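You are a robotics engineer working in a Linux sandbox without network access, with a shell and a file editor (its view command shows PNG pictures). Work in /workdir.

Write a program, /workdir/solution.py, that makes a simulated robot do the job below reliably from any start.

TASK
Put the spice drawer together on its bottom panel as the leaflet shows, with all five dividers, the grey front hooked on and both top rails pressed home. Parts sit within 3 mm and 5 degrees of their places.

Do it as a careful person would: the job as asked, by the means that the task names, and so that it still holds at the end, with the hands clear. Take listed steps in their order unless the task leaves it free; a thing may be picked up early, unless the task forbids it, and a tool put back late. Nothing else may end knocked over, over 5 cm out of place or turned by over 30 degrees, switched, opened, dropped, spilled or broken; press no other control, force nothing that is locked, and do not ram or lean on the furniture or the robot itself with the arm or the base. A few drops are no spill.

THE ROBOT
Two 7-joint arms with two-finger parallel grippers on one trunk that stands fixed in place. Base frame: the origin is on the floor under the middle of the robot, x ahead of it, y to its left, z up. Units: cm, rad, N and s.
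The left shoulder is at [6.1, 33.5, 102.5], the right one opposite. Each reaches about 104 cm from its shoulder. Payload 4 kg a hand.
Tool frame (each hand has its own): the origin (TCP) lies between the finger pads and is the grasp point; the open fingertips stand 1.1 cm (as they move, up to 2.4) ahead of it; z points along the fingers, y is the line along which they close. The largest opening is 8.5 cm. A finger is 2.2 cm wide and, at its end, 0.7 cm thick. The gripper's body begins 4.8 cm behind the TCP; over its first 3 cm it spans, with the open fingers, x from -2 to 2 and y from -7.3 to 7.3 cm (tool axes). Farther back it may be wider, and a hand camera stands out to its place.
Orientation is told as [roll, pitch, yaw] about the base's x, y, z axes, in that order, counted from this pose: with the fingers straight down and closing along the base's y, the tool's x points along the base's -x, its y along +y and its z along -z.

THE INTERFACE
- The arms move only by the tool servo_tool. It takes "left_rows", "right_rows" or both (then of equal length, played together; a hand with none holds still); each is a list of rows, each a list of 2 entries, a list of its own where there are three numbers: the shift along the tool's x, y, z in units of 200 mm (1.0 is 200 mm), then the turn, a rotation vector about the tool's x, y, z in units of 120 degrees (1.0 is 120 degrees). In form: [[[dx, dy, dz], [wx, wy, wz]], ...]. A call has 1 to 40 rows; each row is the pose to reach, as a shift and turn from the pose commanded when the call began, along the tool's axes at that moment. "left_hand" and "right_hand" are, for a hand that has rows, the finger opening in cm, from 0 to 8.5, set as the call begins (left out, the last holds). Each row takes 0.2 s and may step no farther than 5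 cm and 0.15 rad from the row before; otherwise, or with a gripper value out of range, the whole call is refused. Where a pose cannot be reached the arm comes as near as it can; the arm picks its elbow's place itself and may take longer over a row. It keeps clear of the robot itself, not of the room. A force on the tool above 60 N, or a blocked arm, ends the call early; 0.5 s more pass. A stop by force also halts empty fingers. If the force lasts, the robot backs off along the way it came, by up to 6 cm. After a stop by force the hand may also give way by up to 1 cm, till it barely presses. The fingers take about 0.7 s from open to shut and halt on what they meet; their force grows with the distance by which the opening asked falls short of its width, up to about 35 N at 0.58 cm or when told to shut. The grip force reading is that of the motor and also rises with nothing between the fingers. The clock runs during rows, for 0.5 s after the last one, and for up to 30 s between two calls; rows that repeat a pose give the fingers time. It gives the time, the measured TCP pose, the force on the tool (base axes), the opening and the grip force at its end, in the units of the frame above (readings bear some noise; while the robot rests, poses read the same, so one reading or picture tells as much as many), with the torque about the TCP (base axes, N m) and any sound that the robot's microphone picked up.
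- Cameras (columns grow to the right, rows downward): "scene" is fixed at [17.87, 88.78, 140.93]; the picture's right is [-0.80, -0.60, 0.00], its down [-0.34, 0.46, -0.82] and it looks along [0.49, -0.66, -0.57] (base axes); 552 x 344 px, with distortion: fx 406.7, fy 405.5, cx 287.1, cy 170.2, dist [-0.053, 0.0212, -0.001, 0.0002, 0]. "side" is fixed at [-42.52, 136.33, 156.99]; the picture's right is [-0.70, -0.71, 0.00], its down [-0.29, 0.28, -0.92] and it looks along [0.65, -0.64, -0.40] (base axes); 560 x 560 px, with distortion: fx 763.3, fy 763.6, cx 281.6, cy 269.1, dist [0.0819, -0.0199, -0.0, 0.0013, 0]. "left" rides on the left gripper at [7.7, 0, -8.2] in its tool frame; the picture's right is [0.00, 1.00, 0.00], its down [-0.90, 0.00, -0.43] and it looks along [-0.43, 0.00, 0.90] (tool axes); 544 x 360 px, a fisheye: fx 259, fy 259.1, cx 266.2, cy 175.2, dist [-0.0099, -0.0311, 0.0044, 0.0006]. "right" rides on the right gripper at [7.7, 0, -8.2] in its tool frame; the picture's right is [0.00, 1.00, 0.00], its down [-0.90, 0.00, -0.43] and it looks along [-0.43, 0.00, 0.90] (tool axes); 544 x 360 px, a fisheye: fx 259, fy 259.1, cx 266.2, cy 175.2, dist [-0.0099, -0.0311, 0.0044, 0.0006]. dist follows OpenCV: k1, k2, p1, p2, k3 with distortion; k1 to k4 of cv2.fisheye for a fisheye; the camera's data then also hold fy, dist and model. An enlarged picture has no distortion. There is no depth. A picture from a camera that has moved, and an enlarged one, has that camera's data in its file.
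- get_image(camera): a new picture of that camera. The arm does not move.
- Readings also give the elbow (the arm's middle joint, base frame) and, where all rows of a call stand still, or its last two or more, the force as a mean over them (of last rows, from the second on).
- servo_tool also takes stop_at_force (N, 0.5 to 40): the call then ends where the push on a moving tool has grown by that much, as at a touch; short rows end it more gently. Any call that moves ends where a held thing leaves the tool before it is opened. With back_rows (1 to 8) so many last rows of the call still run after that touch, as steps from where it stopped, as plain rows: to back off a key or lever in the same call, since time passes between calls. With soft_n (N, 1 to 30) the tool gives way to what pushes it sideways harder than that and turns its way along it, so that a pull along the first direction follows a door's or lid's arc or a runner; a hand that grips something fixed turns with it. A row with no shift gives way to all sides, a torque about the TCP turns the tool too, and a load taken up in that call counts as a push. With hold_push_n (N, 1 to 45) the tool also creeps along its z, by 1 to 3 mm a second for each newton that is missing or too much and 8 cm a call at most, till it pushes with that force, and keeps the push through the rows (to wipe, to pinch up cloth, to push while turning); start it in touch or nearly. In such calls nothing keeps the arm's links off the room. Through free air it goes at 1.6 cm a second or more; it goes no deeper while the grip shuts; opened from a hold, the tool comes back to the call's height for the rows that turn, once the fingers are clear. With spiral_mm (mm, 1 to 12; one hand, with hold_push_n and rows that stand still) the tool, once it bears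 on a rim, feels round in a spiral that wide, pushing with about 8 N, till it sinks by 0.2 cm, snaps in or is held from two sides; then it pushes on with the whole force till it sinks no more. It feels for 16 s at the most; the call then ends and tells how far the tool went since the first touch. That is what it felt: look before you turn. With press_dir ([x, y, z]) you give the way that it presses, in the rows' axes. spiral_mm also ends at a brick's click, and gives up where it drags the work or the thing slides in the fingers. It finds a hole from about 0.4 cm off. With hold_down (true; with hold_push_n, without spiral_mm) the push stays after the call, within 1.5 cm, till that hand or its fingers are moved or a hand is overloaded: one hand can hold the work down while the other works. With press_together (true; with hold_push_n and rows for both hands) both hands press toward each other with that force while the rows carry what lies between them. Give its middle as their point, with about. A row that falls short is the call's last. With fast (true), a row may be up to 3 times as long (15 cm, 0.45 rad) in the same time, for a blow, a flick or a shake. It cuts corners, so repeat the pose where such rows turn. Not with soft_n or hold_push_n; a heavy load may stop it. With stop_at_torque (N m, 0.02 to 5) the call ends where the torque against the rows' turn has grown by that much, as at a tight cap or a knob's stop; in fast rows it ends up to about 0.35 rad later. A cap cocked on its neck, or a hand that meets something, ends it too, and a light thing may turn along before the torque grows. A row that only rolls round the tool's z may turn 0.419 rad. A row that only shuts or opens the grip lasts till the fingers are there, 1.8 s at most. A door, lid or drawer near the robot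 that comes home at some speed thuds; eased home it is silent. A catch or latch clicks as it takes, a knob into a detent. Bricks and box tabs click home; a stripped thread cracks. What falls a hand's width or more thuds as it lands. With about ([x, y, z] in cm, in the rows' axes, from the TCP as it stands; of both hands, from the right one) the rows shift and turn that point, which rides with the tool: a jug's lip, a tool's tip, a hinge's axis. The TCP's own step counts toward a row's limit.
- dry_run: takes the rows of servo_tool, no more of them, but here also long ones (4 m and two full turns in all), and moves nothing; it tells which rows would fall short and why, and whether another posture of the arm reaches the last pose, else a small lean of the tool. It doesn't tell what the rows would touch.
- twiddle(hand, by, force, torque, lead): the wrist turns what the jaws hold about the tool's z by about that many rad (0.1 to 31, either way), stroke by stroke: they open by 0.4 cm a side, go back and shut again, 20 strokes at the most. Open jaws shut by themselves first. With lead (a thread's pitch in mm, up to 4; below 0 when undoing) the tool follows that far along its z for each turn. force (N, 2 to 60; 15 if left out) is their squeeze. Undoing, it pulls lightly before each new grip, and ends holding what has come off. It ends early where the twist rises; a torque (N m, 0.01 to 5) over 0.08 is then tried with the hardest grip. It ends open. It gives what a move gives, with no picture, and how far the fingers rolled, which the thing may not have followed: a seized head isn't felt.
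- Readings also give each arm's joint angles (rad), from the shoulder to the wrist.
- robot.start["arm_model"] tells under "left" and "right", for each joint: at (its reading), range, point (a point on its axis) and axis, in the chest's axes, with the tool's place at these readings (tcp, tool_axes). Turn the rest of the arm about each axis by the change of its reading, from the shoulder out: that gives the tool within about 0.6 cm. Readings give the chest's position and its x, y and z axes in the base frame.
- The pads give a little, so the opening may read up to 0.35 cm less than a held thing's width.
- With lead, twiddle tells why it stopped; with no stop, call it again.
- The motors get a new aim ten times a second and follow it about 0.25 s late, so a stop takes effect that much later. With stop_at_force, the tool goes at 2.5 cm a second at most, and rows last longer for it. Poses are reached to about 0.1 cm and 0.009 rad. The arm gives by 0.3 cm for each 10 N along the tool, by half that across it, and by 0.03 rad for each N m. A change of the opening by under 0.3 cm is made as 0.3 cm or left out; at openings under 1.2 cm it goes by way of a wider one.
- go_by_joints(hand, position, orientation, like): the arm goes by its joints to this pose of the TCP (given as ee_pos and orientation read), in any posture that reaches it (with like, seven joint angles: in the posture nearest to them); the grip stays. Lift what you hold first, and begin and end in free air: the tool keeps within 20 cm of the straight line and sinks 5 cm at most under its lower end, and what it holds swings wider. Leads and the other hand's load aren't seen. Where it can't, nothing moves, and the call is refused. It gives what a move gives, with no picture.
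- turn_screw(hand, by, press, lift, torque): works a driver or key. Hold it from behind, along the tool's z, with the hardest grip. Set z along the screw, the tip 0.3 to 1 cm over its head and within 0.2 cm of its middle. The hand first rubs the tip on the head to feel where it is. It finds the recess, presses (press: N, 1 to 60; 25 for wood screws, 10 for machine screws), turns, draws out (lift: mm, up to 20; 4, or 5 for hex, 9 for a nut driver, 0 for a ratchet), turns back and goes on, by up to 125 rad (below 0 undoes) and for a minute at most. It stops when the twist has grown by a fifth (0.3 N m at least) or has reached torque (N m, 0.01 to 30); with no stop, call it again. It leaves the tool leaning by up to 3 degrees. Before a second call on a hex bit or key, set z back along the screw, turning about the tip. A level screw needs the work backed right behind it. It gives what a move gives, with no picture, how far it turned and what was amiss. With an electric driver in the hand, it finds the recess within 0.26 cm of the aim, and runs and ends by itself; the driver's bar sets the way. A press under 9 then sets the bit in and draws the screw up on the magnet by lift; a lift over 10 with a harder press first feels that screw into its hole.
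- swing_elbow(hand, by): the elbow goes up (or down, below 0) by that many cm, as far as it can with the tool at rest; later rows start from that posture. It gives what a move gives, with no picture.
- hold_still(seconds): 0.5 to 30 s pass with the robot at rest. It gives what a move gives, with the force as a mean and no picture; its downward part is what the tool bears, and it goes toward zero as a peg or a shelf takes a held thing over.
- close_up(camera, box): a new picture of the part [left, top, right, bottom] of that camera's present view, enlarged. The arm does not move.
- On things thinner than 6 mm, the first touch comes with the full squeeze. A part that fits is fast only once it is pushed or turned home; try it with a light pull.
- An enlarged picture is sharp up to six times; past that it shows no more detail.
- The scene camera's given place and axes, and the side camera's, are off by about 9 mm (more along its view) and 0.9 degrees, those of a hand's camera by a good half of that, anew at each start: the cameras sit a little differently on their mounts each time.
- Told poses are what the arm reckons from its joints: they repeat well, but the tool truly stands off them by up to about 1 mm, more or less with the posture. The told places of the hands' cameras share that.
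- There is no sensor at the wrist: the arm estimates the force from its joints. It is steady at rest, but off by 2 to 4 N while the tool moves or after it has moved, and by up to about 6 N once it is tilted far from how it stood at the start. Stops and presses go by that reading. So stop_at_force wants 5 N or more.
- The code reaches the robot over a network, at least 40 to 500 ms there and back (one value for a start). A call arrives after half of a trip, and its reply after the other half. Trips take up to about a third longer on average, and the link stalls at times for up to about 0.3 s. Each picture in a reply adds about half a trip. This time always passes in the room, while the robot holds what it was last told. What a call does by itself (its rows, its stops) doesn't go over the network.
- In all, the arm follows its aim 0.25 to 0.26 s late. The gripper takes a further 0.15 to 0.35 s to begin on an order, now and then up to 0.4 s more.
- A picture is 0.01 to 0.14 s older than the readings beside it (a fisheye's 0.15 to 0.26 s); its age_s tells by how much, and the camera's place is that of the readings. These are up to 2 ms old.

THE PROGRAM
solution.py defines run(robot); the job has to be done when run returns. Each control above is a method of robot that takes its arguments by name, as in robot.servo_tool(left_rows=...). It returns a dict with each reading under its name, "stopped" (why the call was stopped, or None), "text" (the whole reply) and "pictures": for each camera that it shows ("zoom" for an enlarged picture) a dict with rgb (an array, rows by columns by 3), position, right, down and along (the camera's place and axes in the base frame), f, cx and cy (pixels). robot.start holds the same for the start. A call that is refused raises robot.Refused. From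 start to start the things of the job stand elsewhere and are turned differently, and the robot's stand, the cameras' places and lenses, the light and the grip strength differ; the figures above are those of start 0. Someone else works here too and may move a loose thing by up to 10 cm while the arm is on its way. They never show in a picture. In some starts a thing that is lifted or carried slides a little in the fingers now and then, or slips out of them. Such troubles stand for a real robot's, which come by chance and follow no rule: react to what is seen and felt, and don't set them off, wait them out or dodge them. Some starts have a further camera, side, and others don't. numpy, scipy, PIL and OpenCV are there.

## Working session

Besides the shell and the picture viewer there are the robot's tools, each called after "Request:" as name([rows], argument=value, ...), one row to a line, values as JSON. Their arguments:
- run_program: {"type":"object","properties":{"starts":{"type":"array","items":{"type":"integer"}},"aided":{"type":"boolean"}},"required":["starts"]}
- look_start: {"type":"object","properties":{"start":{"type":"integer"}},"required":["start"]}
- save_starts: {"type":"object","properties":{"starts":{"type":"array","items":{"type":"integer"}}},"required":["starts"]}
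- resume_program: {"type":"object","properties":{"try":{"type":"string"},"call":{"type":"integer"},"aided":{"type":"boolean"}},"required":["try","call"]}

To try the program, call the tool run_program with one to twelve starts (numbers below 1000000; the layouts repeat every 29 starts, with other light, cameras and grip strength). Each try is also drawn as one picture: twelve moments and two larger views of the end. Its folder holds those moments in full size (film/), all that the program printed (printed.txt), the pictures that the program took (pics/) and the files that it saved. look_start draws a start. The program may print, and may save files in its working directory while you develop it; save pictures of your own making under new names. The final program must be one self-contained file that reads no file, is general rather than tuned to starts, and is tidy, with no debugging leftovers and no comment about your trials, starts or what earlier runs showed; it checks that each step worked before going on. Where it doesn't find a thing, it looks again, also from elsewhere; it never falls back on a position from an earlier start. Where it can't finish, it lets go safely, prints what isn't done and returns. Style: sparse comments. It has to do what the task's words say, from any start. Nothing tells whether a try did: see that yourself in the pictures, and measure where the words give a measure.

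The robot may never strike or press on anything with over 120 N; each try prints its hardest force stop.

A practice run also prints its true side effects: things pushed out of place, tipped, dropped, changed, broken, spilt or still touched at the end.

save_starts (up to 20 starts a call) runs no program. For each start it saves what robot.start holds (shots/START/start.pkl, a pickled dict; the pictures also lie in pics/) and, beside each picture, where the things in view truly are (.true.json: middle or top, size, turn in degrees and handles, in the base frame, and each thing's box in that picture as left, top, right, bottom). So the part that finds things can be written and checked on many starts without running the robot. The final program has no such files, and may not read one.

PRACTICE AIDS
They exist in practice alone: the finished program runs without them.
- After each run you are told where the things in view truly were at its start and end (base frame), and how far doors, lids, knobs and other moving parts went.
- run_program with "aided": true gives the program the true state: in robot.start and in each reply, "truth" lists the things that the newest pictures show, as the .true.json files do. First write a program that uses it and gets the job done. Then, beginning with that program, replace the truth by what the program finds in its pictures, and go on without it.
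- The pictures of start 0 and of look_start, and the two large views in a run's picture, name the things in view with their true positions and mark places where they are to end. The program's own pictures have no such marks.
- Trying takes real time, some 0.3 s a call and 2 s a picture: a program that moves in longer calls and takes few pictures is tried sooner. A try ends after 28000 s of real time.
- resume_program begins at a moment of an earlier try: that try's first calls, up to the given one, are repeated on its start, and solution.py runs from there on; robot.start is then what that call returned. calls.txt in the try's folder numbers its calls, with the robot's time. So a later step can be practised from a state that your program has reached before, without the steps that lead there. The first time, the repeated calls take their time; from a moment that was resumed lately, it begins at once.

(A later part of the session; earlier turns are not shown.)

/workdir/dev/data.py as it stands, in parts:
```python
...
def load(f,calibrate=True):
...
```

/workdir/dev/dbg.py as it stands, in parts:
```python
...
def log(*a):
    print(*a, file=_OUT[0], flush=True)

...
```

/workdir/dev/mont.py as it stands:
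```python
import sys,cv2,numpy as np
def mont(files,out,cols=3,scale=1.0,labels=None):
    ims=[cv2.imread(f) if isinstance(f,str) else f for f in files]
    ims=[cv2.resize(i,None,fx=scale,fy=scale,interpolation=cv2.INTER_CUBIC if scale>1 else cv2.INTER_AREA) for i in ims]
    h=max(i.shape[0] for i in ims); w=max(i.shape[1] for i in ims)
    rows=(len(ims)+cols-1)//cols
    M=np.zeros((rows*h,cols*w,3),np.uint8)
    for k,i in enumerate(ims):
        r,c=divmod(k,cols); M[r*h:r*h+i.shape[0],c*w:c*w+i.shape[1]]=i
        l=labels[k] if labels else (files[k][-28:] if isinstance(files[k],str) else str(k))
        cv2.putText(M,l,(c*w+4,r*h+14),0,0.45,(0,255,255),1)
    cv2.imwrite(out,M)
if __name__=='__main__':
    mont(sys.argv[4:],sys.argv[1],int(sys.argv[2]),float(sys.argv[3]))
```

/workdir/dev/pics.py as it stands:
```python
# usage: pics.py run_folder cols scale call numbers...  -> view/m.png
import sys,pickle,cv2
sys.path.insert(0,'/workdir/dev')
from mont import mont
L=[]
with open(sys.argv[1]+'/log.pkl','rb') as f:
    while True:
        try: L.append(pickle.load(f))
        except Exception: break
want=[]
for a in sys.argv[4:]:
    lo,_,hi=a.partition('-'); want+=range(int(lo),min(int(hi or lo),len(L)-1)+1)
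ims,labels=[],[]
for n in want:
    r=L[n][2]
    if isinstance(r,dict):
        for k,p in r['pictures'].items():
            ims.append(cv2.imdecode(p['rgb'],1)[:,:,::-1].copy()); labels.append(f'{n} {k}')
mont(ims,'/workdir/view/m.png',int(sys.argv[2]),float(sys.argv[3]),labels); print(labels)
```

```bash
cd /workdir; cut -c1-215 runs/015_start71/trace.txt | tail -22; for s in 58 61 68 71; do echo == $s; grep -E "cand|found|!!|push|check" runs/015_start$s/trace.txt | grep -v "push(.*, 8)" | cut -c1-170; done
```

```text
  found (rail@[ 71.   -17.99  74.11]/1.9,rail@[ 72.41 -26.41  74.07]/167.1)
  [341-341] plan(rail) -> left rail@[ 71.   -17.99  74.11]/1.9 -> [76.77 19.48 80.91]/-89.1 cost 4.4 G [-0.8  0.   2.7] tilt 0.70 
  [343-343] confirm(rail@[ 71.   -17.99  74.11]/1.9, view) -> True rail@[ 70.97 -18.12  74.11]/1.9 0.99 true rail[70.9, -18.1, 74.6]/-88/t0/z[74.0, 75.3]
  [341-348] take(left, rail@[ 71.   -17.99  74.11]/1.9, [-0.84  0.    2.71]/0.0) -> True F [ 0.3 -0.7 -0.9] M [0.08 0.37 0.09] w 1.27
  [351-352] sight(left) -> 0.993 hold [-0.   0.  -0.  -0.   0.2  0.4] base [-0.  -0.1 -0.4  0.   0.   0.1] true rail[76.8, 19.4, 84.3]/-179/t0/z[83.6, 85.0]
  [353-355] sight(left) -> 0.956 hold [ 0.1 -0.1 -0.   0.  -0.1 -0.2] base [-0.2  0.1 -0.2  0.   0.   1.3] true rail[76.8, 19.3, 82.6]/-179/t0/z[81.9, 83.3]
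  [355-357] settle(left, [76.77 19.47 81.95]/-89.0) -> None [-0.  -0.1  0.1  2.5 -2.1 -1.2]
  [358-359] sight(left) -> 0.973 hold [ 0.  -0.   0.1  0.  -0.3  1.7] base [ 0.1 -0.4 -0.   0.   0.  -1.1] true rail[76.8, 19.4, 81.9]/-179/t0/z[81.1, 82.6]
  [359-359] heights(left, [  0.   -11.35   6.8 ]/180.0) -> [0.384 0.433] miss [ 0.  -0.2  4.1  1.  -2.2 -0.7] F [ 1.  -0.3 -1.1] M [ 0.08  0.27 -0.11] w 1.27
  [359-359] heights(left, [  0.   -11.35   6.8 ]/180.0) -> [0.384 0.433] miss [ 0.  -0.2  4.1  1.  -2.2 -0.7] F [ 1.  -0.3 -1.1] M [ 0.08  0.27 -0.11] w 1.27
  [360-360] heights(left, [  0.   -11.35   6.8 ]/180.0) -> [0.063 0.156] miss [ 0.2 -0.1  1.1  2.5 -4.2 -1.4] F [0.5 0.2 2.9] M [-0.02  0.23 -0.13] w 1.27
  [360-361] push(left, 12) -> None F [-1.5  1.3 12.5] M [-0.03  0.29 -0.13] w 1.27
    !! call 362 servo_tool: None ['heard: snap']
  [361-362] push(left, 20) -> None F [-3.3  1.9 18.9] M [-0.11  0.42 -0.15] w 1.32
  [366-368] check(left, rail@[76.82 19.47 80.85]/91.0) -> True [-0.  -0.7  0.   0.   0.  -0.4] true rail[76.9, 19.4, 81.5]/-179/t1/z[80.8, 82.1] panel[65.4, 19.3, 75.2]/1/t0/z[74.0, 76.4]
[368 t=635] fit_next(rail) ...
  [368-368] plan(rail) -> left rail@[ 72.41 -26.41  74.07]/167.1 -> [54.18 19.08 80.87]/90.8 cost 1.0 G [1.  0.  2.6] tilt 0.85 
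  [372-372] confirm(rail@[ 72.41 -26.41  74.07]/167.1, view) -> True rail@[ 72.3  -26.5   74.07]/167.1 0.99 true rail[72.2, -26.5, 74.6]/77/t0/z[74.0, 75.3]
  [368-377] take(left, rail@[ 72.41 -26.41  74.07]/167.1, [0.98 0.   2.58]/180.0) -> True F [ 0.8 -1.3 -1.8] M [0.15 0.01 0.13] w 1.27
    !! refused go_by_joints it found no way there; nothing moved
  [368-379] fit_next(rail) RAISED Trouble: the left arm found no way (it found no way there; nothing moved)
[379 t=653] put_back(left) ...
== 58
      cand panel 0.97@71,13/-0 0.97@71,13/179 0.59@71,12/90 0.58@71,13/90 0.40@75,13/-0 0.37@75,13/90
      cand panel 0.95@71,13/180 0.95@71,13/-0 0.62@71,13/89 0.62@71,13/90 0.54@65,13/0 0.49@65,13/90
      cand dark 0.99@74,-16/1 0.97@73,-8/1 0.51@68,-46/88 0.47@76,-23/178 0.39@77,-28/178
      cand light 1.00@73,-12/1 1.00@73,-5/0 0.91@74,-19/0 0.73@76,-5/-180 0.64@78,-12/1 0.63@66,-12/1
  found (light@[ 73.47 -12.07  74.85]/0.5,light@[73.45 -4.65 74.85]/0.5,dark@[ 73.53 -15.77  74.83]/0.6,dark@[73.45 -8.35 74.83]/0.7,light@[ 73.52 -19.47  74.85]/0.5)
      cand side 0.96@74,38/-3 0.59@74,38/177 0.58@73,34/-3 0.56@73,34/177 0.40@69,23/174 0.36@69,23/-7
      cand end 0.98@74,34/177 0.76@74,34/-3 0.56@70,8/175 0.48@70,8/-5 0.40@70,9/-180 0.37@70,9/0
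      cand side 0.92@74,38/-3 0.74@75,34/177 0.68@75,34/-3 0.66@74,38/177 0.65@73,34/-3 0.62@73,34/177
      cand end 1.00@74,34/177 0.87@73,38/-3 0.72@74,34/-3 0.62@72,38/177 0.57@76,34/-3 0.57@76,34/177
      cand side 1.00@75,47/177 0.91@73,34/177 0.82@74,34/177 0.80@73,34/-3 0.74@74,34/-3 0.59@75,47/-3
      cand end 1.00@74,34/177 1.00@74,34/-3 1.00@74,43/-3 0.90@76,34/177 0.88@76,34/-3 0.75@74,43/177
  found (end@[74.06 33.91 74.87]/177.4,side@[74.28 38.27 74.88]/-2.6,side@[74.64 46.93 74.86]/177.4,end@[74.43 42.59 74.85]/-2.6)
      cand front 0.98@74,61/170 0.50@74,61/-10 0.40@69,62/-10 0.39@69,62/170 0.34@80,60/-10 0.32@80,60/170
  found (front@[74.29 61.19 74.06]/169.9)
      cand panel 0.93@65,12/179 0.93@65,12/-1 0.57@65,11/89 0.52@66,12/89 0.49@65,17/89 0.39@65,18/179
    !! call 36 servo_tool: stopped in row 1 (left hand): the held thing left the tool; the commanded pose is now the measured one []
      cand panel 0.93@65,12/179 0.93@65,12/-1 0.53@64,12/89 0.51@66,12/89
      cand panel 0.93@65,12/179 0.93@65,12/-1 0.55@64,6/-90 0.55@64,12/89 0.51@66,12/89 0.47@65,5/179
  [81-83] check(left, side@[64.5   0.91 75.25]/-0.7) -> True [-0.1  0.5  0.   0.   0.   0.2] true side[64.7, 1.0, 78.4]/89/t0/z[75.2, 81.6] panel[64.8, 12.3, 75.2]/-91/t0
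  [108-110] check(left, side@[64.8  23.61 75.22]/179.4) -> True [ 0.3 -0.2  0.   0.   0.   2.9] true side[64.9, 23.7, 78.4]/-90/t0/z[75.2, 81.6] panel[64.8, 12.3, 75.2]/-
  [131-133] check(left, end@[75.68 12.14 75.3 ]/89.3) -> True [ 0.1 -0.1  0.   0.   0.   1. ] true end[75.7, 12.2, 78.0]/180/t0/z[75.2, 80.8] panel[64.8, 12.3, 75.2]/-91/
  [158-160] check(left, end@[53.84 12.36 75.25]/-90.7) -> True [-0.3  0.2  0.   0.   0.  -3.2] true end[53.9, 12.4, 78.0]/-1/t0/z[75.2, 80.8] panel[64.8, 12.3, 75.2]/-91/
  [194-196] check(left, dark@[64.74  8.67 75.26]/-0.6) -> True [ 0.4  0.   0.   0.   0.  -0.7] true dark[64.9, 8.7, 77.7]/-91/t0/z[75.2, 80.2] panel[64.8, 12.3, 75.2]/-91
  [220-222] check(left, dark@[64.81 15.85 75.24]/-0.6) -> True [0.3 0.4 0.  0.  0.  0.7] true dark[64.9, 15.9, 77.7]/-90/t0/z[75.2, 80.2] panel[64.8, 12.3, 75.2]/-91/t0/z
  [243-245] check(left, light@[70.21 12.22 75.28]/89.4) -> True [ 0.7  0.   0.   0.   0.  -0.6] true light[70.3, 12.2, 77.7]/179/t0/z[75.2, 80.2] panel[64.8, 12.3, 75.2]/
  [277-279] check(left, light@[64.82 12.24 75.28]/89.3) -> True [-0.3 -0.1  0.   0.   0.   0.5] true light[64.9, 12.3, 77.7]/179/t0/z[75.2, 80.2] panel[64.8, 12.3, 75.2]/
  [301-303] check(left, light@[59.41 12.27 75.27]/89.3) -> True [ 0.1  0.1  0.   0.   0.  -2. ] true light[59.5, 12.3, 77.7]/179/t0/z[75.2, 80.2] panel[64.8, 12.3, 75.2]/
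  [326-328] check(left, front@[51.41 12.29 74.3 ]/-90.6) -> True [-0.3 -0.8  0.   0.   0.  -1.3] true front[51.5, 12.5, 78.5]/-1/t1/z[74.1, 83.0] panel[64.8, 12.3, 75.2]/
      cand rail 1.00@78,-25/178 0.99@79,-30/178 0.69@41,-34/-0 0.51@41,-33/3 0.51@41,-28/0
  found (rail@[ 78.08 -24.6   74.19]/177.7,rail@[ 79.08 -29.81  74.17]/177.9)
  [364-365] push(right, 12) -> None F [-6.4 -3.  11.5] M [ 0.21 -0.4   0.17] w 1.3
    !! call 366 servo_tool: None ['heard: snap']
  [365-366] push(right, 20) -> None F [-8.9 -4.4 19.7] M [-0.1  -0.42  0.18] w 1.33
  [370-372] check(right, rail@[64.93 23.53 80.98]/-0.5) -> True [-0.3  1.   0.   0.   0.   1.9] true rail[65.0, 23.8, 81.5]/-91/t1/z[80.8, 82.1] panel[64.9, 12.3, 75.2]/-
  [397-398] push(right, 12) -> None F [-6.9 -2.5 12.1] M [ 0.05 -0.23  0.2 ] w 1.3
    !! call 399 servo_tool: None ['heard: snap']
  [398-399] push(right, 20) -> None F [-10.2  -4.3  19.8] M [-0.03 -0.21  0.16] w 1.33
  [403-405] check(right, rail@[64.75  0.78 81.07]/-0.6) -> True [-0.3 -0.1  0.   0.   0.   1.9] true rail[64.8, 1.0, 81.5]/-91/t0/z[80.8, 82.1] panel[64.9, 12.3, 75.2]/-9
== 61
      cand panel 0.93@67,30/86 0.93@67,30/87 0.92@67,29/-95 0.50@67,30/176 0.32@67,30/170 0.31@67,30/-1
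      cand dark 0.99@72,4/175 0.95@71,-3/176 0.53@64,-29/90 0.51@72,-16/5 0.45@76,-12/176
      cand light 1.00@72,1/175 1.00@72,8/175 1.00@71,-7/176 0.62@74,8/173 0.58@71,8/-1 0.54@69,8/178
  found (light@[71.59  0.54 74.81]/175.5,light@[72.2   7.92 74.8 ]/175.5,light@[71.01 -6.85 74.8 ]/175.5,dark@[71.92  4.22 74.81]/175.5,dark@[71.31 -3.15 74.82]/175.5)
      cand side 0.98@72,51/3 0.96@71,60/-177 0.66@72,51/-177 0.61@73,47/-177 0.60@71,60/3 0.58@73,47/3
      cand end 1.00@72,47/-177 0.97@71,55/3 0.75@71,55/-177 0.70@72,47/3 0.66@73,51/3 0.63@73,51/-177
  found (end@[71.77 46.53 74.8 ]/-177.3,side@[71.56 50.87 74.79]/2.7,end@[71.35 55.21 74.81]/2.6,side@[71.16 59.52 74.81]/-177.3)
      cand front 0.92@82,74/-163 0.64@82,74/17 0.44@43,76/88 0.29@51,74/90 0.28@43,76/-92 0.24@51,74/-90
  found (front@[82.18 74.26 73.99]/-163.5)
    !! call 24 servo_tool: stopped in row 1 (left hand): the held thing left the tool; the commanded pose is now the measured one []
      cand panel 0.94@65,28/-94 0.94@65,28/86 0.56@65,28/176 0.55@63,28/176 0.46@64,25/86 0.37@65,24/176
    !! call 31 servo_tool: stopped in row 1 (left hand): the held thing left the tool; the commanded pose is now the measured one []
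      cand panel 0.93@64,28/86 0.93@64,28/-94 0.57@65,28/176 0.57@65,28/176 0.40@64,25/86 0.35@64,24/175
    !! call 38 servo_tool: stopped in row 1 (left hand): the held thing left the tool; the commanded pose is now the measured one []
      cand panel 0.95@64,28/86 0.95@64,28/-94 0.56@65,28/176 0.50@64,27/176 0.40@64,24/86 0.35@63,24/175
  [74-76] check(left, side@[75.48 27.28 75.19]/85.7) -> True [-0.1 -1.   0.   0.   0.  -1.2] true side[75.5, 27.3, 78.4]/176/t0/z[75.2, 81.6] panel[64.1, 28.1, 75.2]/176/
  [100-102] check(left, side@[52.84 29.   75.15]/-94.1) -> True [-0.3 -0.4  0.   0.   0.  -0. ] true side[52.9, 28.9, 78.4]/-4/t0/z[75.2, 81.6] panel[64.2, 28.1, 75.2]/17
  [129-131] check(left, end@[65.03 39.06 75.19]/175.7) -> True [0.3 0.1 0.  0.  0.  0.2] true end[64.9, 39.0, 78.0]/-94/t0/z[75.2, 80.8] panel[64.2, 28.1, 75.2]/176/t0/z[
  [156-158] check(left, end@[63.4  17.28 75.23]/-4.2) -> True [ 0.2 -0.4  0.   0.   0.  -3.1] true end[63.4, 17.2, 78.0]/86/t0/z[75.2, 80.8] panel[64.2, 28.1, 75.2]/176/t
  [182-184] check(left, dark@[67.81 27.94 75.16]/85.8) -> True [-0.4 -0.1  0.   0.   0.   3.3] true dark[67.8, 27.8, 77.7]/176/t0/z[75.2, 80.2] panel[64.2, 28.1, 75.2]/17
  [205-207] check(left, dark@[60.64 28.44 75.17]/85.8) -> True [ 0.3 -0.2  0.   0.   0.   0.8] true dark[60.7, 28.4, 77.7]/176/t0/z[75.2, 80.2] panel[64.2, 28.1, 75.2]/17
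  [235-237] check(left, light@[63.85 22.75 75.23]/175.8) -> True [-0.3  0.   0.   0.   0.   0. ] true light[63.9, 22.7, 77.7]/-94/t0/z[75.2, 80.2] panel[64.2, 28.1, 75.2]
  [260-262] check(left, light@[64.23 28.15 75.21]/175.8) -> False [ 0.1 -0.   0.   0.   0.   0.2] true light[64.2, 28.1, 77.7]/-94/t0/z[75.2, 80.2] panel[64.2, 28.1, 75.2
  [293-295] check(left, light@[64.6  33.59 75.17]/175.9) -> True [ 1.3 -0.1  0.   0.   0.  -0.1] true light[64.6, 33.5, 77.7]/-94/t0/z[75.2, 80.2] panel[64.2, 28.1, 75.2]
  [318-320] check(left, front@[65.18 41.52 74.16]/175.9) -> True [-1.  -0.5  0.   0.   0.  -0.8] true front[65.3, 41.4, 78.5]/-94/t2/z[74.0, 83.0] panel[64.2, 28.1, 75.2]
      cand rail 1.00@74,-20/5 0.96@78,-14/176 0.64@64,-47/92 0.54@64,-45/92 0.45@64,-41/91
  found (rail@[ 73.59 -19.82  73.94]/5.4,rail@[ 77.67 -14.34  73.95]/176.0)
  [349-350] push(left, 12) -> None F [-4.   2.4 12. ] M [0.07 0.23 0.06] w 1.27
  [350-351] push(left, 20) -> None F [-4.5  2.2 20. ] M [-0.03  0.28  0.02] w 1.33
    !! call 352 servo_tool: None ['heard: snap']
  [351-352] push(left, 28) -> None F [-6.   3.5 26.5] M [-0.15  0.42  0.1 ] w 1.33
  [356-358] check(left, rail@[75.59 27.4  80.81]/85.8) -> True [-0.2 -2.5  0.   0.   0.  -0.7] true rail[75.7, 27.3, 81.5]/176/t1/z[80.8, 82.1] panel[64.3, 28.1, 75.2]/17
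  [392-393] push(right, 12) -> None F [ 0.7 -6.1 12.1] M [0.37 0.2  0.3 ] w 1.27
  [393-394] push(right, 20) -> None F [-1.4 -9.3 19.8] M [0.39 0.25 0.29] w 1.27
    !! call 395 servo_tool: None ['heard: snap']
  [394-395] push(right, 28) -> None F [-4.4 -8.5 27.9] M [0.15 0.32 0.19] w 1.33
  [399-401] check(right, rail@[53.04 28.91 80.86]/85.9) -> True [ 0.3 -0.3  0.   0.   0.  -0.4] true rail[53.0, 29.0, 81.5]/-4/t0/z[80.8, 82.1] panel[64.3, 28.1, 75.2]/17
== 68
      cand panel 0.92@68,14/-98 0.91@68,15/82 0.54@68,15/172 0.54@68,14/172 0.39@69,18/172 0.35@69,18/82
      cand dark 0.99@66,-15/1 0.99@66,-7/1 0.73@60,-7/2 0.42@71,-30/1 0.36@70,-25/13
      cand light 1.00@66,-11/1 0.98@66,-18/1 0.92@66,-4/1 0.73@62,-11/1 0.71@62,-18/1 0.64@62,-4/2
  found (light@[ 65.73 -10.9   74.83]/1.5,dark@[ 65.83 -14.58  74.8 ]/1.5,dark@[65.65 -7.21 74.8 ]/1.4,light@[ 65.9  -18.29  74.83]/1.4,light@[65.52 -3.53 74.82]/1.4)
      cand side 0.51@69,33/-2 0.49@72,33/-2 0.47@70,33/178 0.45@72,33/178 0.41@62,21/-104 0.40@62,21/76
      cand end 1.00@71,33/178 0.73@71,33/-2 0.46@76,17/-101 0.44@76,17/79 0.36@62,19/77 0.35@62,19/-103
      cand side 1.00@71,38/-2 0.60@71,38/178 0.57@72,33/-2 0.57@72,33/178 0.56@70,33/-2 0.54@70,33/178
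      cand end 1.00@71,33/178 0.98@71,33/-2 0.42@76,16/-101 0.41@76,16/79 0.38@75,16/79 0.38@75,16/-101
      cand side 0.99@71,46/178 0.95@70,33/-2 0.89@70,33/178 0.60@71,46/-2 0.49@72,42/-2 0.46@73,42/178
      cand end 1.00@71,33/179 0.98@71,42/-2 0.96@71,33/-1 0.70@71,42/178 0.60@70,46/178 0.59@70,46/-2
  found (end@[70.89 33.29 74.85]/178.3,side@[70.9  37.54 74.85]/-1.7,side@[71.31 46.24 74.85]/178.4,end@[71.19 41.91 74.84]/-1.7)
      cand front 0.92@76,62/-157 0.54@77,62/-157 0.53@76,62/23 0.49@78,63/23 0.48@64,99/-1 0.29@64,99/180
  found (front@[75.59 61.5  74.07]/-157.0)
      cand panel 0.91@64,14/-98 0.91@64,14/82 0.55@63,14/172 0.52@64,13/172 0.37@65,18/172 0.32@65,17/82
      cand panel 0.90@63,14/-98 0.90@63,14/82 0.58@61,14/172 0.56@63,14/172 0.42@62,11/82 0.31@62,10/173
      cand panel 0.91@63,14/82 0.91@63,14/-98 0.59@61,14/172 0.56@63,14/172 0.45@62,14/84 0.29@61,14/-3
  [81-83] check(left, side@[73.76 12.31 75.2 ]/82.1) -> True [ 0.4 -0.6  0.   0.   0.   0.5] true side[73.9, 12.3, 78.4]/172/t0/z[75.2, 81.6] panel[62.7, 13.9, 75.2]/-8/t
  [105-107] check(left, side@[51.39 15.52 75.13]/-97.5) -> True [-0.3  0.1  0.   0.   0.  -2. ] true side[51.4, 15.5, 78.4]/-8/t0/z[75.2, 81.6] panel[62.7, 13.9, 75.2]/-8
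  [149-151] check(left, end@[64.18 24.67 75.2 ]/172.2) -> True [ 0.1  0.6  0.   0.   0.  -0.5] true end[64.2, 24.7, 78.0]/-98/t0/z[75.2, 80.8] panel[62.7, 13.9, 75.2]/-8/
  [176-178] check(left, end@[61.05  3.08 75.18]/-7.6) -> True [ 0.6 -0.2  0.   0.   0.   1.7] true end[61.1, 3.1, 78.0]/82/t0/z[75.2, 80.8] panel[62.7, 13.9, 75.2]/-8/t0/
  [202-204] check(left, dark@[66.14 13.4  75.17]/82.3) -> True [-0.2 -0.   0.   0.   0.  -0.6] true dark[66.3, 13.3, 77.7]/172/t0/z[75.2, 80.2] panel[62.7, 13.9, 75.2]/-8
  [241-243] check(left, dark@[59.01 14.4  75.19]/82.4) -> True [-0.1  0.   0.   0.   0.   1.9] true dark[59.1, 14.4, 77.7]/172/t0/z[75.2, 80.2] panel[62.7, 13.9, 75.2]/-8
  [266-268] check(left, light@[62.58 13.81 75.19]/172.5) -> True [ 0.2 -0.   0.   0.   0.   0.8] true light[62.6, 13.9, 77.7]/-98/t0/z[75.2, 80.2] panel[62.7, 13.9, 75.2]
  [293-295] check(left, light@[61.82  8.47 75.2 ]/172.4) -> True [-0.6 -0.1  0.   0.   0.  -0.8] true light[61.9, 8.5, 77.7]/-98/t0/z[75.2, 80.2] panel[62.7, 13.9, 75.2]/
  [318-322] check(left, light@[63.35 19.15 75.2 ]/172.6) -> True [-0.  -0.   0.   0.   0.   0.3] true light[63.5, 19.2, 77.7]/-98/t0/z[75.2, 80.2] panel[62.7, 13.9, 75.2]
  [348-350] check(left, front@[64.48 27.07 74.25]/172.4) -> True [ 0.2 -0.4  0.   0.   0.  -0. ] true front[64.6, 27.1, 78.5]/-98/t1/z[74.1, 83.0] panel[62.7, 13.9, 75.2]
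      cand rail 1.00@70,-27/12 0.99@72,-34/1 0.75@52,-61/0 0.64@36,-27/177 0.56@77,-33/1
  found (rail@[ 70.47 -27.14  74.08]/12.3,rail@[ 72.25 -33.56  74.06]/0.7)
  [386-387] push(right, 12) -> None F [-1.5 -0.5 11.3] M [-0.24 -0.19 -0.26] w 1.29
    !! call 388 servo_tool: None ['heard: snap']
  [387-388] push(right, 20) -> None F [-3.4 -3.  19.5] M [-0.16  0.01 -0.05] w 1.33
  [392-394] check(right, rail@[73.92 12.22 80.94]/82.1) -> True [ 0.1 -0.5  0.   0.   0.   1. ] true rail[74.0, 12.3, 81.5]/-8/t0/z[80.8, 82.1] panel[62.7, 13.9, 75.2]/-8
  [414-415] push(right, 12) -> None F [-2.  -0.9 11.9] M [-0.05 -0.18 -0.16] w 1.29
    !! call 416 servo_tool: None ['heard: snap']
  [415-416] push(right, 20) -> None F [-4.3 -3.2 20. ] M [-0.13 -0.04 -0.19] w 1.29
  [421-423] check(right, rail@[51.42 15.46 80.97]/82.0) -> True [-0.2 -0.2  0.   0.   0.   0.8] true rail[51.5, 15.4, 81.5]/172/t0/z[80.8, 82.1] panel[62.7, 13.9, 75.2]/-
== 71
      cand panel 0.92@73,19/90 0.92@73,19/90 0.67@73,19/-180 0.67@73,19/0 0.40@73,23/180 0.39@73,22/90
      cand dark 0.95@73,-10/1 0.95@73,-2/1 0.48@73,5/0 0.48@72,-24/167 0.44@71,-17/2
      cand light 0.98@73,-6/1 0.98@73,-13/1 0.84@73,1/1 0.65@68,-14/1 0.62@76,1/1 0.53@69,-6/1
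      cand light 1.00@73,1/1 1.00@73,-13/1 0.99@73,-6/1 0.65@75,1/1 0.62@77,-6/1 0.60@70,1/1
  found (light@[72.74 -6.08 74.89]/0.7,light@[ 72.86 -13.48  74.88]/0.7,dark@[72.8  -9.78 74.85]/0.8,dark@[72.71 -2.39 74.87]/0.8,light@[72.65  1.29 74.9 ]/0.8)
      cand side 0.95@66,43/2 0.89@66,51/-178 0.60@66,43/-178 0.56@64,47/2 0.56@64,47/-178 0.52@64,38/-178
      cand end 1.00@66,38/-178 1.00@66,47/2 0.72@66,47/-178 0.68@66,38/2 0.64@64,43/2 0.61@67,43/2
      cand side 0.99@66,43/2 0.97@66,52/-178 0.89@65,38/-178 0.63@65,47/2 0.61@67,47/2 0.60@66,52/2
  found (end@[66.17 38.48 74.9 ]/-177.7,end@[65.85 47.15 74.91]/2.2,side@[66.01 42.82 74.9 ]/2.2,side@[65.67 51.52 74.9 ]/-177.7)
      cand front 0.91@64,64/23 0.64@63,63/23 0.55@66,65/23 0.52@64,64/-157 0.46@62,63/-157 0.45@66,65/-157
  found (front@[64.37 63.86 74.08]/22.9)
      cand panel 0.91@69,20/91 0.49@69,20/-179 0.48@69,20/1 0.41@69,23/91 0.33@68,24/-180
      cand panel 0.90@66,19/91 0.55@67,19/1 0.54@65,19/-179 0.44@66,24/-179 0.44@66,23/91
    !! call 43 servo_tool: stopped in row 1 (left hand): the held thing left the tool; the commanded pose is now the measured one []
      cand panel 0.90@65,19/91 0.56@64,19/-179 0.55@64,19/1 0.41@65,23/90 0.38@65,24/-179
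  [69-71] check(left, side@[76.51 19.48 75.25]/90.8) -> True [0.3 0.1 0.  0.  0.  3.6] true side[76.5, 19.5, 78.4]/-179/t0/z[75.2, 81.6] panel[65.2, 19.3, 75.2]/1/t0/z[74
  [98-100] check(left, side@[53.87 19.2  75.19]/-89.0) -> True [-0.7  0.3  0.   0.   0.  -0.7] true side[54.0, 19.3, 78.4]/1/t0/z[75.2, 81.6] panel[65.3, 19.4, 75.2]/1/t0
  [132-134] check(left, end@[65.27 30.27 75.27]/-179.1) -> True [0.1 0.2 0.  0.  0.  3.8] true end[65.2, 30.2, 78.0]/-89/t0/z[75.2, 80.8] panel[65.3, 19.4, 75.2]/1/t0/z[7
  [164-166] check(left, end@[65.52  8.46 75.28]/0.8) -> True [0.3 0.2 0.  0.  0.  0.9] true end[65.5, 8.5, 78.0]/91/t0/z[75.2, 80.8] panel[65.3, 19.4, 75.2]/1/t0/z[74.0, 
  [190-192] check(left, dark@[68.99 19.43 75.22]/90.9) -> True [ 0.  -0.3  0.   0.   0.   1.5] true dark[69.0, 19.4, 77.7]/-179/t0/z[75.2, 80.2] panel[65.3, 19.4, 75.2]/1
  [219-221] check(left, dark@[61.79 19.32 75.24]/90.8) -> True [-0.4 -0.5  0.   0.   0.   1.6] true dark[61.8, 19.2, 77.7]/-179/t0/z[75.2, 80.2] panel[65.3, 19.3, 75.2]/1
  [249-251] check(left, light@[65.44 19.33 75.32]/-179.1) -> True [0.2 0.  0.  0.  0.  2.3] true light[65.4, 19.3, 77.7]/-89/t0/z[75.2, 80.2] panel[65.3, 19.3, 75.2]/1/t0
  [285-287] check(left, light@[65.53 13.89 75.29]/-179.2) -> True [0.5 0.  0.  0.  0.  1.1] true light[65.4, 13.9, 77.7]/-89/t0/z[75.2, 80.2] panel[65.3, 19.3, 75.2]/1/t0
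  [310-312] check(left, light@[65.42 24.68 75.27]/-179.2) -> True [ 0.1  0.1  0.   0.   0.  -1.1] true light[65.3, 24.7, 77.7]/-89/t0/z[75.2, 80.2] panel[65.4, 19.3, 75.2
  [337-339] check(left, front@[65.6   5.9  74.32]/0.8) -> True [ 0.7 -0.1  0.   0.   0.  -0.7] true front[65.6, 6.1, 78.6]/91/t1/z[74.1, 83.0] panel[65.4, 19.3, 75.2]/1/t
      cand rail 1.00@71,-18/2 0.95@72,-26/167 0.62@70,-26/167 0.00@61,22/89 0.00@61,21/89
  found (rail@[ 71.   -17.99  74.11]/1.9,rail@[ 72.41 -26.41  74.07]/167.1)
  [360-361] push(left, 12) -> None F [-1.5  1.3 12.5] M [-0.03  0.29 -0.13] w 1.27
    !! call 362 servo_tool: None ['heard: snap']
  [361-362] push(left, 20) -> None F [-3.3  1.9 18.9] M [-0.11  0.42 -0.15] w 1.32
  [366-368] check(left, rail@[76.82 19.47 80.85]/91.0) -> True [-0.  -0.7  0.   0.   0.  -0.4] true rail[76.9, 19.4, 81.5]/-179/t1/z[80.8, 82.1] panel[65.4, 19.3, 75.2]/1
    !! refused go_by_joints it found no way there; nothing moved
  [368-379] fit_next(rail) RAISED Trouble: the left arm found no way (it found no way there; nothing moved)
```

```bash
cd /workdir; cat > dev/calls.py <<'E'
# usage: calls.py run_folder from to
import sys,pickle,numpy as np
L=[]
with open(sys.argv[1]+'/log.pkl','rb') as f:
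    while True:
        try: L.append(pickle.load(f))
        except Exception: break
for n in range(int(sys.argv[2]),min(int(sys.argv[3])+1,len(L))):
    name,a,r=L[n]
    if not isinstance(r,dict): print(n,name,a,r); continue
    h='right' if 'right_rows' in a or a.get('hand')=='right' or a.get('camera')=='right' else 'left'
    o={k:(len(v) if k.endswith('rows') else np.round(v,2).tolist() if isinstance(v,(list,float)) else v) for k,v in a.items()}
    g=lambda k:r.get(h+'_'+k)
    print(n,f"{r.get('t')}",name[:5],o,g('ee_pos'),g('orientation'),'F',g('ft_force'),'w',g('grip_width'),*( [g('joint angles')] if len(sys.argv)>4 else []),(r['stopped'] or '')[:60])
E
python3 dev/calls.py runs/015_start71 24 44; python3 dev/calls.py runs/015_start61 20 38 | grep -v get_i;  python3 dev/calls.py runs/015_start71 368 390 j
```

```text
24 None get_i {'camera': 'left'} None None F None w None 
25 64.3 servo {'left_rows': 25, 'left_hand': 6.5} [72.1, 19.52, 77.94] [0.002, -0.002, 1.574] F [-0.6, -0.8, -1.4] w 6.53 
26 66.5 servo {'left_rows': 6, 'stop_at_force': 6} [72.14, 19.51, 76.96] [0.0, -0.002, 1.574] F [-1.1, -1.0, 0.0] w 6.53 stopped in row 6 (left hand): the force on the tool changed 
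27 70.9 servo {'left_rows': 18, 'hold_push_n': 12} [64.38, 19.54, 76.95] [-0.023, 0.0, 1.576] F [4.0, 0.1, 11.2] w 6.4 
28 72.4 servo {'left_rows': 1} [63.82, 19.48, 78.94] [0.002, -0.004, 1.576] F [-0.9, -0.5, -1.6] w 6.55 
29 73.4 servo {'left_rows': 1} [64.34, 19.6, 79.91] [-0.025, 0.005, 1.574] F [-2.1, -0.3, -1.1] w 6.55 
30 78.0 servo {'left_rows': 19, 'left_hand': 8.5} [56.02, 19.51, 100.08] [0.002, 0.504, -3.142] F [0.4, -0.3, -0.9] w 8.53 
31 None get_i {'camera': 'left'} None None F None w None 
32 83.9 servo {'left_rows': 19, 'left_hand': 6.5} [68.71, 19.59, 77.93] [-0.002, 0.002, 1.588] F [-0.2, -0.3, -0.5] w 6.53 
33 86.0 servo {'left_rows': 6, 'stop_at_force': 6} [68.67, 19.56, 76.97] [-0.002, 0.0, 1.587] F [-0.5, -1.2, 0.2] w 6.53 stopped in row 6 (left hand): the force on the tool changed 
34 89.0 servo {'left_rows': 11, 'hold_push_n': 12} [64.42, 19.47, 76.95] [-0.024, 0.002, 1.583] F [2.9, -0.2, 13.7] w 6.35 
35 90.6 servo {'left_rows': 1} [63.93, 19.49, 78.91] [0.0, -0.002, 1.583] F [-0.2, -0.6, -1.3] w 6.53 
36 91.5 servo {'left_rows': 1} [64.38, 19.49, 79.92] [-0.023, 0.004, 1.583] F [-0.8, -0.6, -1.3] w 6.53 
37 96.2 servo {'left_rows': 19, 'left_hand': 8.5} [56.04, 19.6, 100.07] [0.007, 0.501, 3.14] F [0.9, -1.3, -0.2] w 8.53 
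38 97.1 servo {'left_rows': 1, 'left_hand': 8.5} [56.13, 19.48, 100.07] [-0.005, 0.505, 3.138] F [1.0, -1.3, -0.1] w 8.53 
39 None get_i {'camera': 'left'} None None F None w None 
40 102.8 servo {'left_rows': 19, 'left_hand': 6.5} [65.94, 19.41, 77.96] [0.0, -0.002, 1.592] F [0.3, -1.7, -0.7] w 6.53 
41 104.9 servo {'left_rows': 7, 'stop_at_force': 6} [65.91, 19.42, 76.95] [0.0, -0.002, 1.592] F [-0.6, -1.0, 0.9] w 6.53 stopped in row 6 (left hand): the force on the tool changed 
42 107.2 servo {'left_rows': 5, 'hold_push_n': 12} [64.33, 19.45, 76.84] [-0.009, 0.0, 1.59] F [0.3, -2.0, 10.7] w 6.75 
43 108.2 servo {'left_rows': 1} [63.97, 19.56, 78.93] [0.004, -0.004, 1.59] F [0.2, -0.6, -0.8] w 6.15 stopped in row 1 (left hand): the held thing left the tool; 
44 109.2 servo {'left_rows': 1} [64.33, 19.46, 79.84] [-0.009, 0.0, 1.59] F [-0.4, -0.8, -1.7] w 6.47 
20 58.9 servo {'left_rows': 25, 'left_hand': 6.5} [66.79, 29.0, 77.93] [-0.002, 0.0, 1.508] F [2.5, -0.7, -1.0] w 6.53 
21 59.9 servo {'left_rows': 1, 'left_hand': 6.5} [66.61, 29.18, 77.83] [-0.002, -0.002, 1.508] F [0.5, -0.5, -1.4] w 6.53 
22 61.9 servo {'left_rows': 6, 'stop_at_force': 6} [66.66, 29.23, 76.88] [0.0, -0.002, 1.508] F [1.0, 0.1, 1.7] w 6.53 stopped in row 6 (left hand): the force on the tool changed 
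23 65.2 servo {'left_rows': 10, 'hold_push_n': 12} [62.94, 28.19, 76.87] [-0.016, 0.002, 1.505] F [1.5, 1.8, 12.7] w 6.32 
24 66.5 servo {'left_rows': 1} [62.52, 28.13, 78.96] [0.0, 0.0, 1.505] F [-0.5, -0.4, -0.3] w 6.57 stopped in row 1 (left hand): the held thing left the tool; 
25 67.5 servo {'left_rows': 1} [62.89, 28.23, 79.9] [-0.017, 0.002, 1.504] F [-0.2, -1.0, -0.7] w 6.53 
26 72.2 servo {'left_rows': 19, 'left_hand': 8.5} [54.72, 28.11, 100.08] [0.002, 0.499, 3.14] F [0.4, 1.0, -1.8] w 8.52 
28 77.9 servo {'left_rows': 19, 'left_hand': 6.5} [64.63, 28.2, 77.82] [0.003, -0.002, 1.492] F [-2.3, -1.0, 0.3] w 6.53 
29 80.0 servo {'left_rows': 6, 'stop_at_force': 6} [64.72, 28.17, 76.87] [0.002, -0.002, 1.492] F [-0.4, 0.0, -1.2] w 6.53 stopped in row 6 (left hand): the force on the tool changed 
30 82.3 servo {'left_rows': 6, 'hold_push_n': 12} [63.26, 28.2, 76.87] [-0.026, 0.0, 1.496] F [5.0, 2.6, 13.5] w 6.28 
31 83.5 servo {'left_rows': 1} [62.64, 28.05, 78.73] [0.0, -0.003, 1.497] F [-1.4, -0.6, 0.9] w 6.53 stopped in row 1 (left hand): the held thing left the tool; 
32 84.5 servo {'left_rows': 1} [63.25, 28.22, 79.86] [-0.023, -0.002, 1.498] F [0.0, -0.6, -1.0] w 6.53 
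33 89.1 servo {'left_rows': 19, 'left_hand': 8.5} [54.68, 28.07, 100.1] [0.007, 0.501, -3.14] F [1.1, -0.6, 0.2] w 8.52 
35 95.0 servo {'left_rows': 19, 'left_hand': 6.5} [64.29, 28.19, 77.96] [0.002, -0.004, 1.496] F [1.4, 1.0, 0.6] w 6.53 
36 97.3 servo {'left_rows': 7, 'stop_at_force': 6} [64.27, 28.2, 76.87] [0.002, -0.004, 1.496] F [-0.1, 0.0, 0.8] w 6.53 stopped in row 7 (left hand): the force on the tool changed 
37 99.8 servo {'left_rows': 5, 'hold_push_n': 12} [63.11, 28.23, 76.88] [-0.019, 0.0, 1.494] F [2.5, 1.8, 14.3] w 6.32 
38 100.9 servo {'left_rows': 1} [62.61, 28.08, 78.81] [-0.003, -0.002, 1.492] F [0.2, 0.3, 0.2] w 6.57 stopped in row 1 (left hand): the held thing left the tool; 
368 None get_i {'camera': 'left'} None None F None w None None 
369 641.2 servo {'left_rows': 21, 'left_hand': 3.1} [71.5, -26.32, 85.93] [0.005, 0.855, 2.92] F [2.0, -0.6, 1.2] w 3.08 [1.124, 1.281, 0.796, 0.733, -0.248, 0.583, -0.723] 
370 642.2 servo {'left_rows': 1, 'left_hand': 3.1} [71.43, -26.07, 85.36] [-0.007, 0.843, 2.91] F [1.8, -1.4, -0.9] w 3.08 [1.122, 1.285, 0.792, 0.731, -0.246, 0.592, -0.716] 
371 643.2 servo {'left_rows': 1, 'left_hand': 3.1} [71.46, -26.16, 85.7] [0.002, 0.85, 2.918] F [1.6, -0.5, -0.6] w 3.08 [1.124, 1.279, 0.792, 0.738, -0.246, 0.583, -0.717] 
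372 None get_i {'camera': 'left'} None None F None w None None 
373 644.9 servo {'left_rows': 2} [71.33, -26.36, 80.22] [0.002, 0.852, 2.916] F [0.4, -1.1, -0.2] w 3.08 [1.129, 1.363, 0.801, 0.74, -0.25, 0.517, -0.771] 
374 647.3 servo {'left_rows': 8, 'stop_at_force': 8} [71.36, -26.25, 76.62] [0.0, 0.85, 2.916] F [0.4, -1.0, -1.0] w 3.08 [1.127, 1.422, 0.808, 0.726, -0.251, 0.483, -0.805] 
375 649.5 servo {'left_rows': 5, 'left_hand': 0.0} [71.34, -26.26, 76.63] [0.002, 0.85, 2.916] F [0.5, -1.1, -0.5] w 1.27 [1.127, 1.421, 0.808, 0.726, -0.251, 0.483, -0.805] 
376 None get_i {'camera': 'left'} None None F None w None None 
377 651.6 servo {'left_rows': 4} [71.35, -26.29, 79.17] [0.002, 0.848, 2.918] F [0.8, -1.3, -1.8] w 1.27 [1.127, 1.379, 0.798, 0.735, -0.244, 0.508, -0.782] 
378 653.4 servo {'left_rows': 5} [70.65, -25.54, 94.06] [-0.001, 0.852, 2.915] F [0.7, -0.4, -0.2] w 1.27 [1.126, 1.15, 0.768, 0.738, -0.201, 0.684, -0.674] 
379 go_by_joints {'hand': 'left', 'position': [54.162005775444825, 20.01644521759369, 94.06623250035565], 'orientation': [0.0012225845744063824, 0.8507444624843119, 1.5833167716209129], 'like': [-0.2203475791866282, 0.6604795834475112, -0.010299163195527847, 1.6529266728559457, -0.8920842808270296, 1.2257190493902743, 2.2648100225982466]} it found no way there; nothing moved
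380 654.9 servo {'left_rows': 1} [70.71, -25.52, 95.45] [-0.001, 0.852, 2.915] F [0.6, -1.2, -0.7] w 1.27 [1.121, 1.136, 0.768, 0.719, -0.197, 0.71, -0.667] 
381 657.2 servo {'left_rows': 7} [71.28, -26.28, 79.63] [-0.001, 0.852, 2.915] F [1.1, -1.2, 0.2] w 1.27 [1.126, 1.367, 0.778, 0.742, -0.204, 0.506, -0.799] 
382 658.2 servo {'left_rows': 1} [71.38, -26.25, 78.66] [-0.002, 0.854, 2.915] F [-0.3, -0.1, 0.0] w 1.27 [1.126, 1.384, 0.782, 0.738, -0.206, 0.494, -0.81] 
383 660.6 servo {'left_rows': 8, 'stop_at_force': 6} [71.37, -26.25, 76.62] [-0.002, 0.854, 2.915] F [1.8, -0.9, 0.2] w 1.27 [1.122, 1.417, 0.787, 0.728, -0.206, 0.478, -0.831] 
384 661.8 servo {'left_rows': 2} [71.37, -26.24, 76.62] [-0.002, 0.854, 2.915] F [2.0, -1.3, -0.6] w 1.27 [1.122, 1.417, 0.787, 0.728, -0.206, 0.478, -0.831] 
385 664.2 servo {'left_rows': 5, 'left_hand': 2.7} [71.37, -26.24, 76.63] [-0.002, 0.854, 2.915] F [1.8, -1.0, -1.3] w 2.67 [1.124, 1.417, 0.787, 0.728, -0.206, 0.478, -0.831] 
386 665.3 servo {'left_rows': 2} [71.36, -26.15, 80.03] [-0.002, 0.852, 2.915] F [1.4, -0.2, -1.2] w 2.67 [1.124, 1.358, 0.771, 0.747, -0.197, 0.506, -0.798] 
387 666.4 servo {'left_rows': 1} [71.38, -26.38, 80.27] [-0.002, 0.853, 2.915] F [1.2, -0.2, -0.9] w 2.67 [1.122, 1.36, 0.773, 0.735, -0.197, 0.517, -0.799] 
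388 667.4 servo {'left_rows': 1} [71.39, -26.2, 80.11] [-0.002, 0.853, 2.915] F [0.5, -0.6, 0.0] w 2.67 [1.122, 1.358, 0.771, 0.744, -0.197, 0.508, -0.798] 
389 674.7 servo {'left_rows': 32} [39.91, 45.04, 105.77] [-0.004, 0.307, 3.14] F [-0.8, -0.2, -0.6] w 2.67 [0.841, -0.232, 1.084, 1.958, 0.154, 0.997, 0.197] 
390 675.7 servo {'left_rows': 1} [39.93, 44.98, 106.04] [0.002, 0.298, -3.141] F [-0.1, 0.0, -0.8] w 2.67 [0.848, -0.225, 1.093, 1.943, 0.143, 1.016, 0.204] 
```

```bash
cd /workdir; grep -E "view_of" runs/015_start58/trace.txt runs/015_start68/trace.txt | head -24; python3 dev/pics.py runs/015_start68 2 1.3 14-24
```

```text
runs/015_start58/trace.txt:  [2-5] view_of((65.000,20.000), left) -> view 
runs/015_start58/trace.txt:  [5-7] view_of((57.000,13.000), left) -> view 
runs/015_start58/trace.txt:  [15-17] view_of((73.036,-12.512)) -> view 
runs/015_start58/trace.txt:  [17-19] view_of((73.036,40.488)) -> view 
runs/015_start58/trace.txt:  [19-21] view_of((79.036,35.488)) -> view 
runs/015_start58/trace.txt:  [21-23] view_of((79.036,50.488)) -> view 
runs/015_start58/trace.txt:  [23-25] view_of((73.036,60.488)) -> view 
runs/015_start58/trace.txt:  [30-32] view_of((64.036,12.488), left) -> view 
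runs/015_start58/trace.txt:  [37-39] view_of((64.036,12.488), left) -> view 
runs/015_start58/trace.txt:  [44-46] view_of((64.036,12.488), left) -> view 
runs/015_start58/trace.txt:  [328-340] view_of((73.036,-25.512)) -> view 
runs/015_start68/trace.txt:  [2-5] view_of((65.000,20.000), left) -> view 
runs/015_start68/trace.txt:  [13-15] view_of((69.889,-10.934)) -> view 
runs/015_start68/trace.txt:  [15-17] view_of((69.889,42.066)) -> view 
runs/015_start68/trace.txt:  [17-19] view_of((75.889,37.066)) -> view 
runs/015_start68/trace.txt:  [19-21] view_of((75.889,52.066)) -> view 
runs/015_start68/trace.txt:  [21-23] view_of((69.889,62.066)) -> view 
runs/015_start68/trace.txt:  [28-30] view_of((61.889,14.066), left) -> view 
runs/015_start68/trace.txt:  [35-37] view_of((61.889,14.066), left) -> view 
runs/015_start68/trace.txt:  [43-46] view_of((61.889,14.066), left) -> view 
runs/015_start68/trace.txt:  [350-362] view_of((69.889,-23.934)) -> view 
['15 left', '17 left', '19 left', '21 left', '23 left']
```

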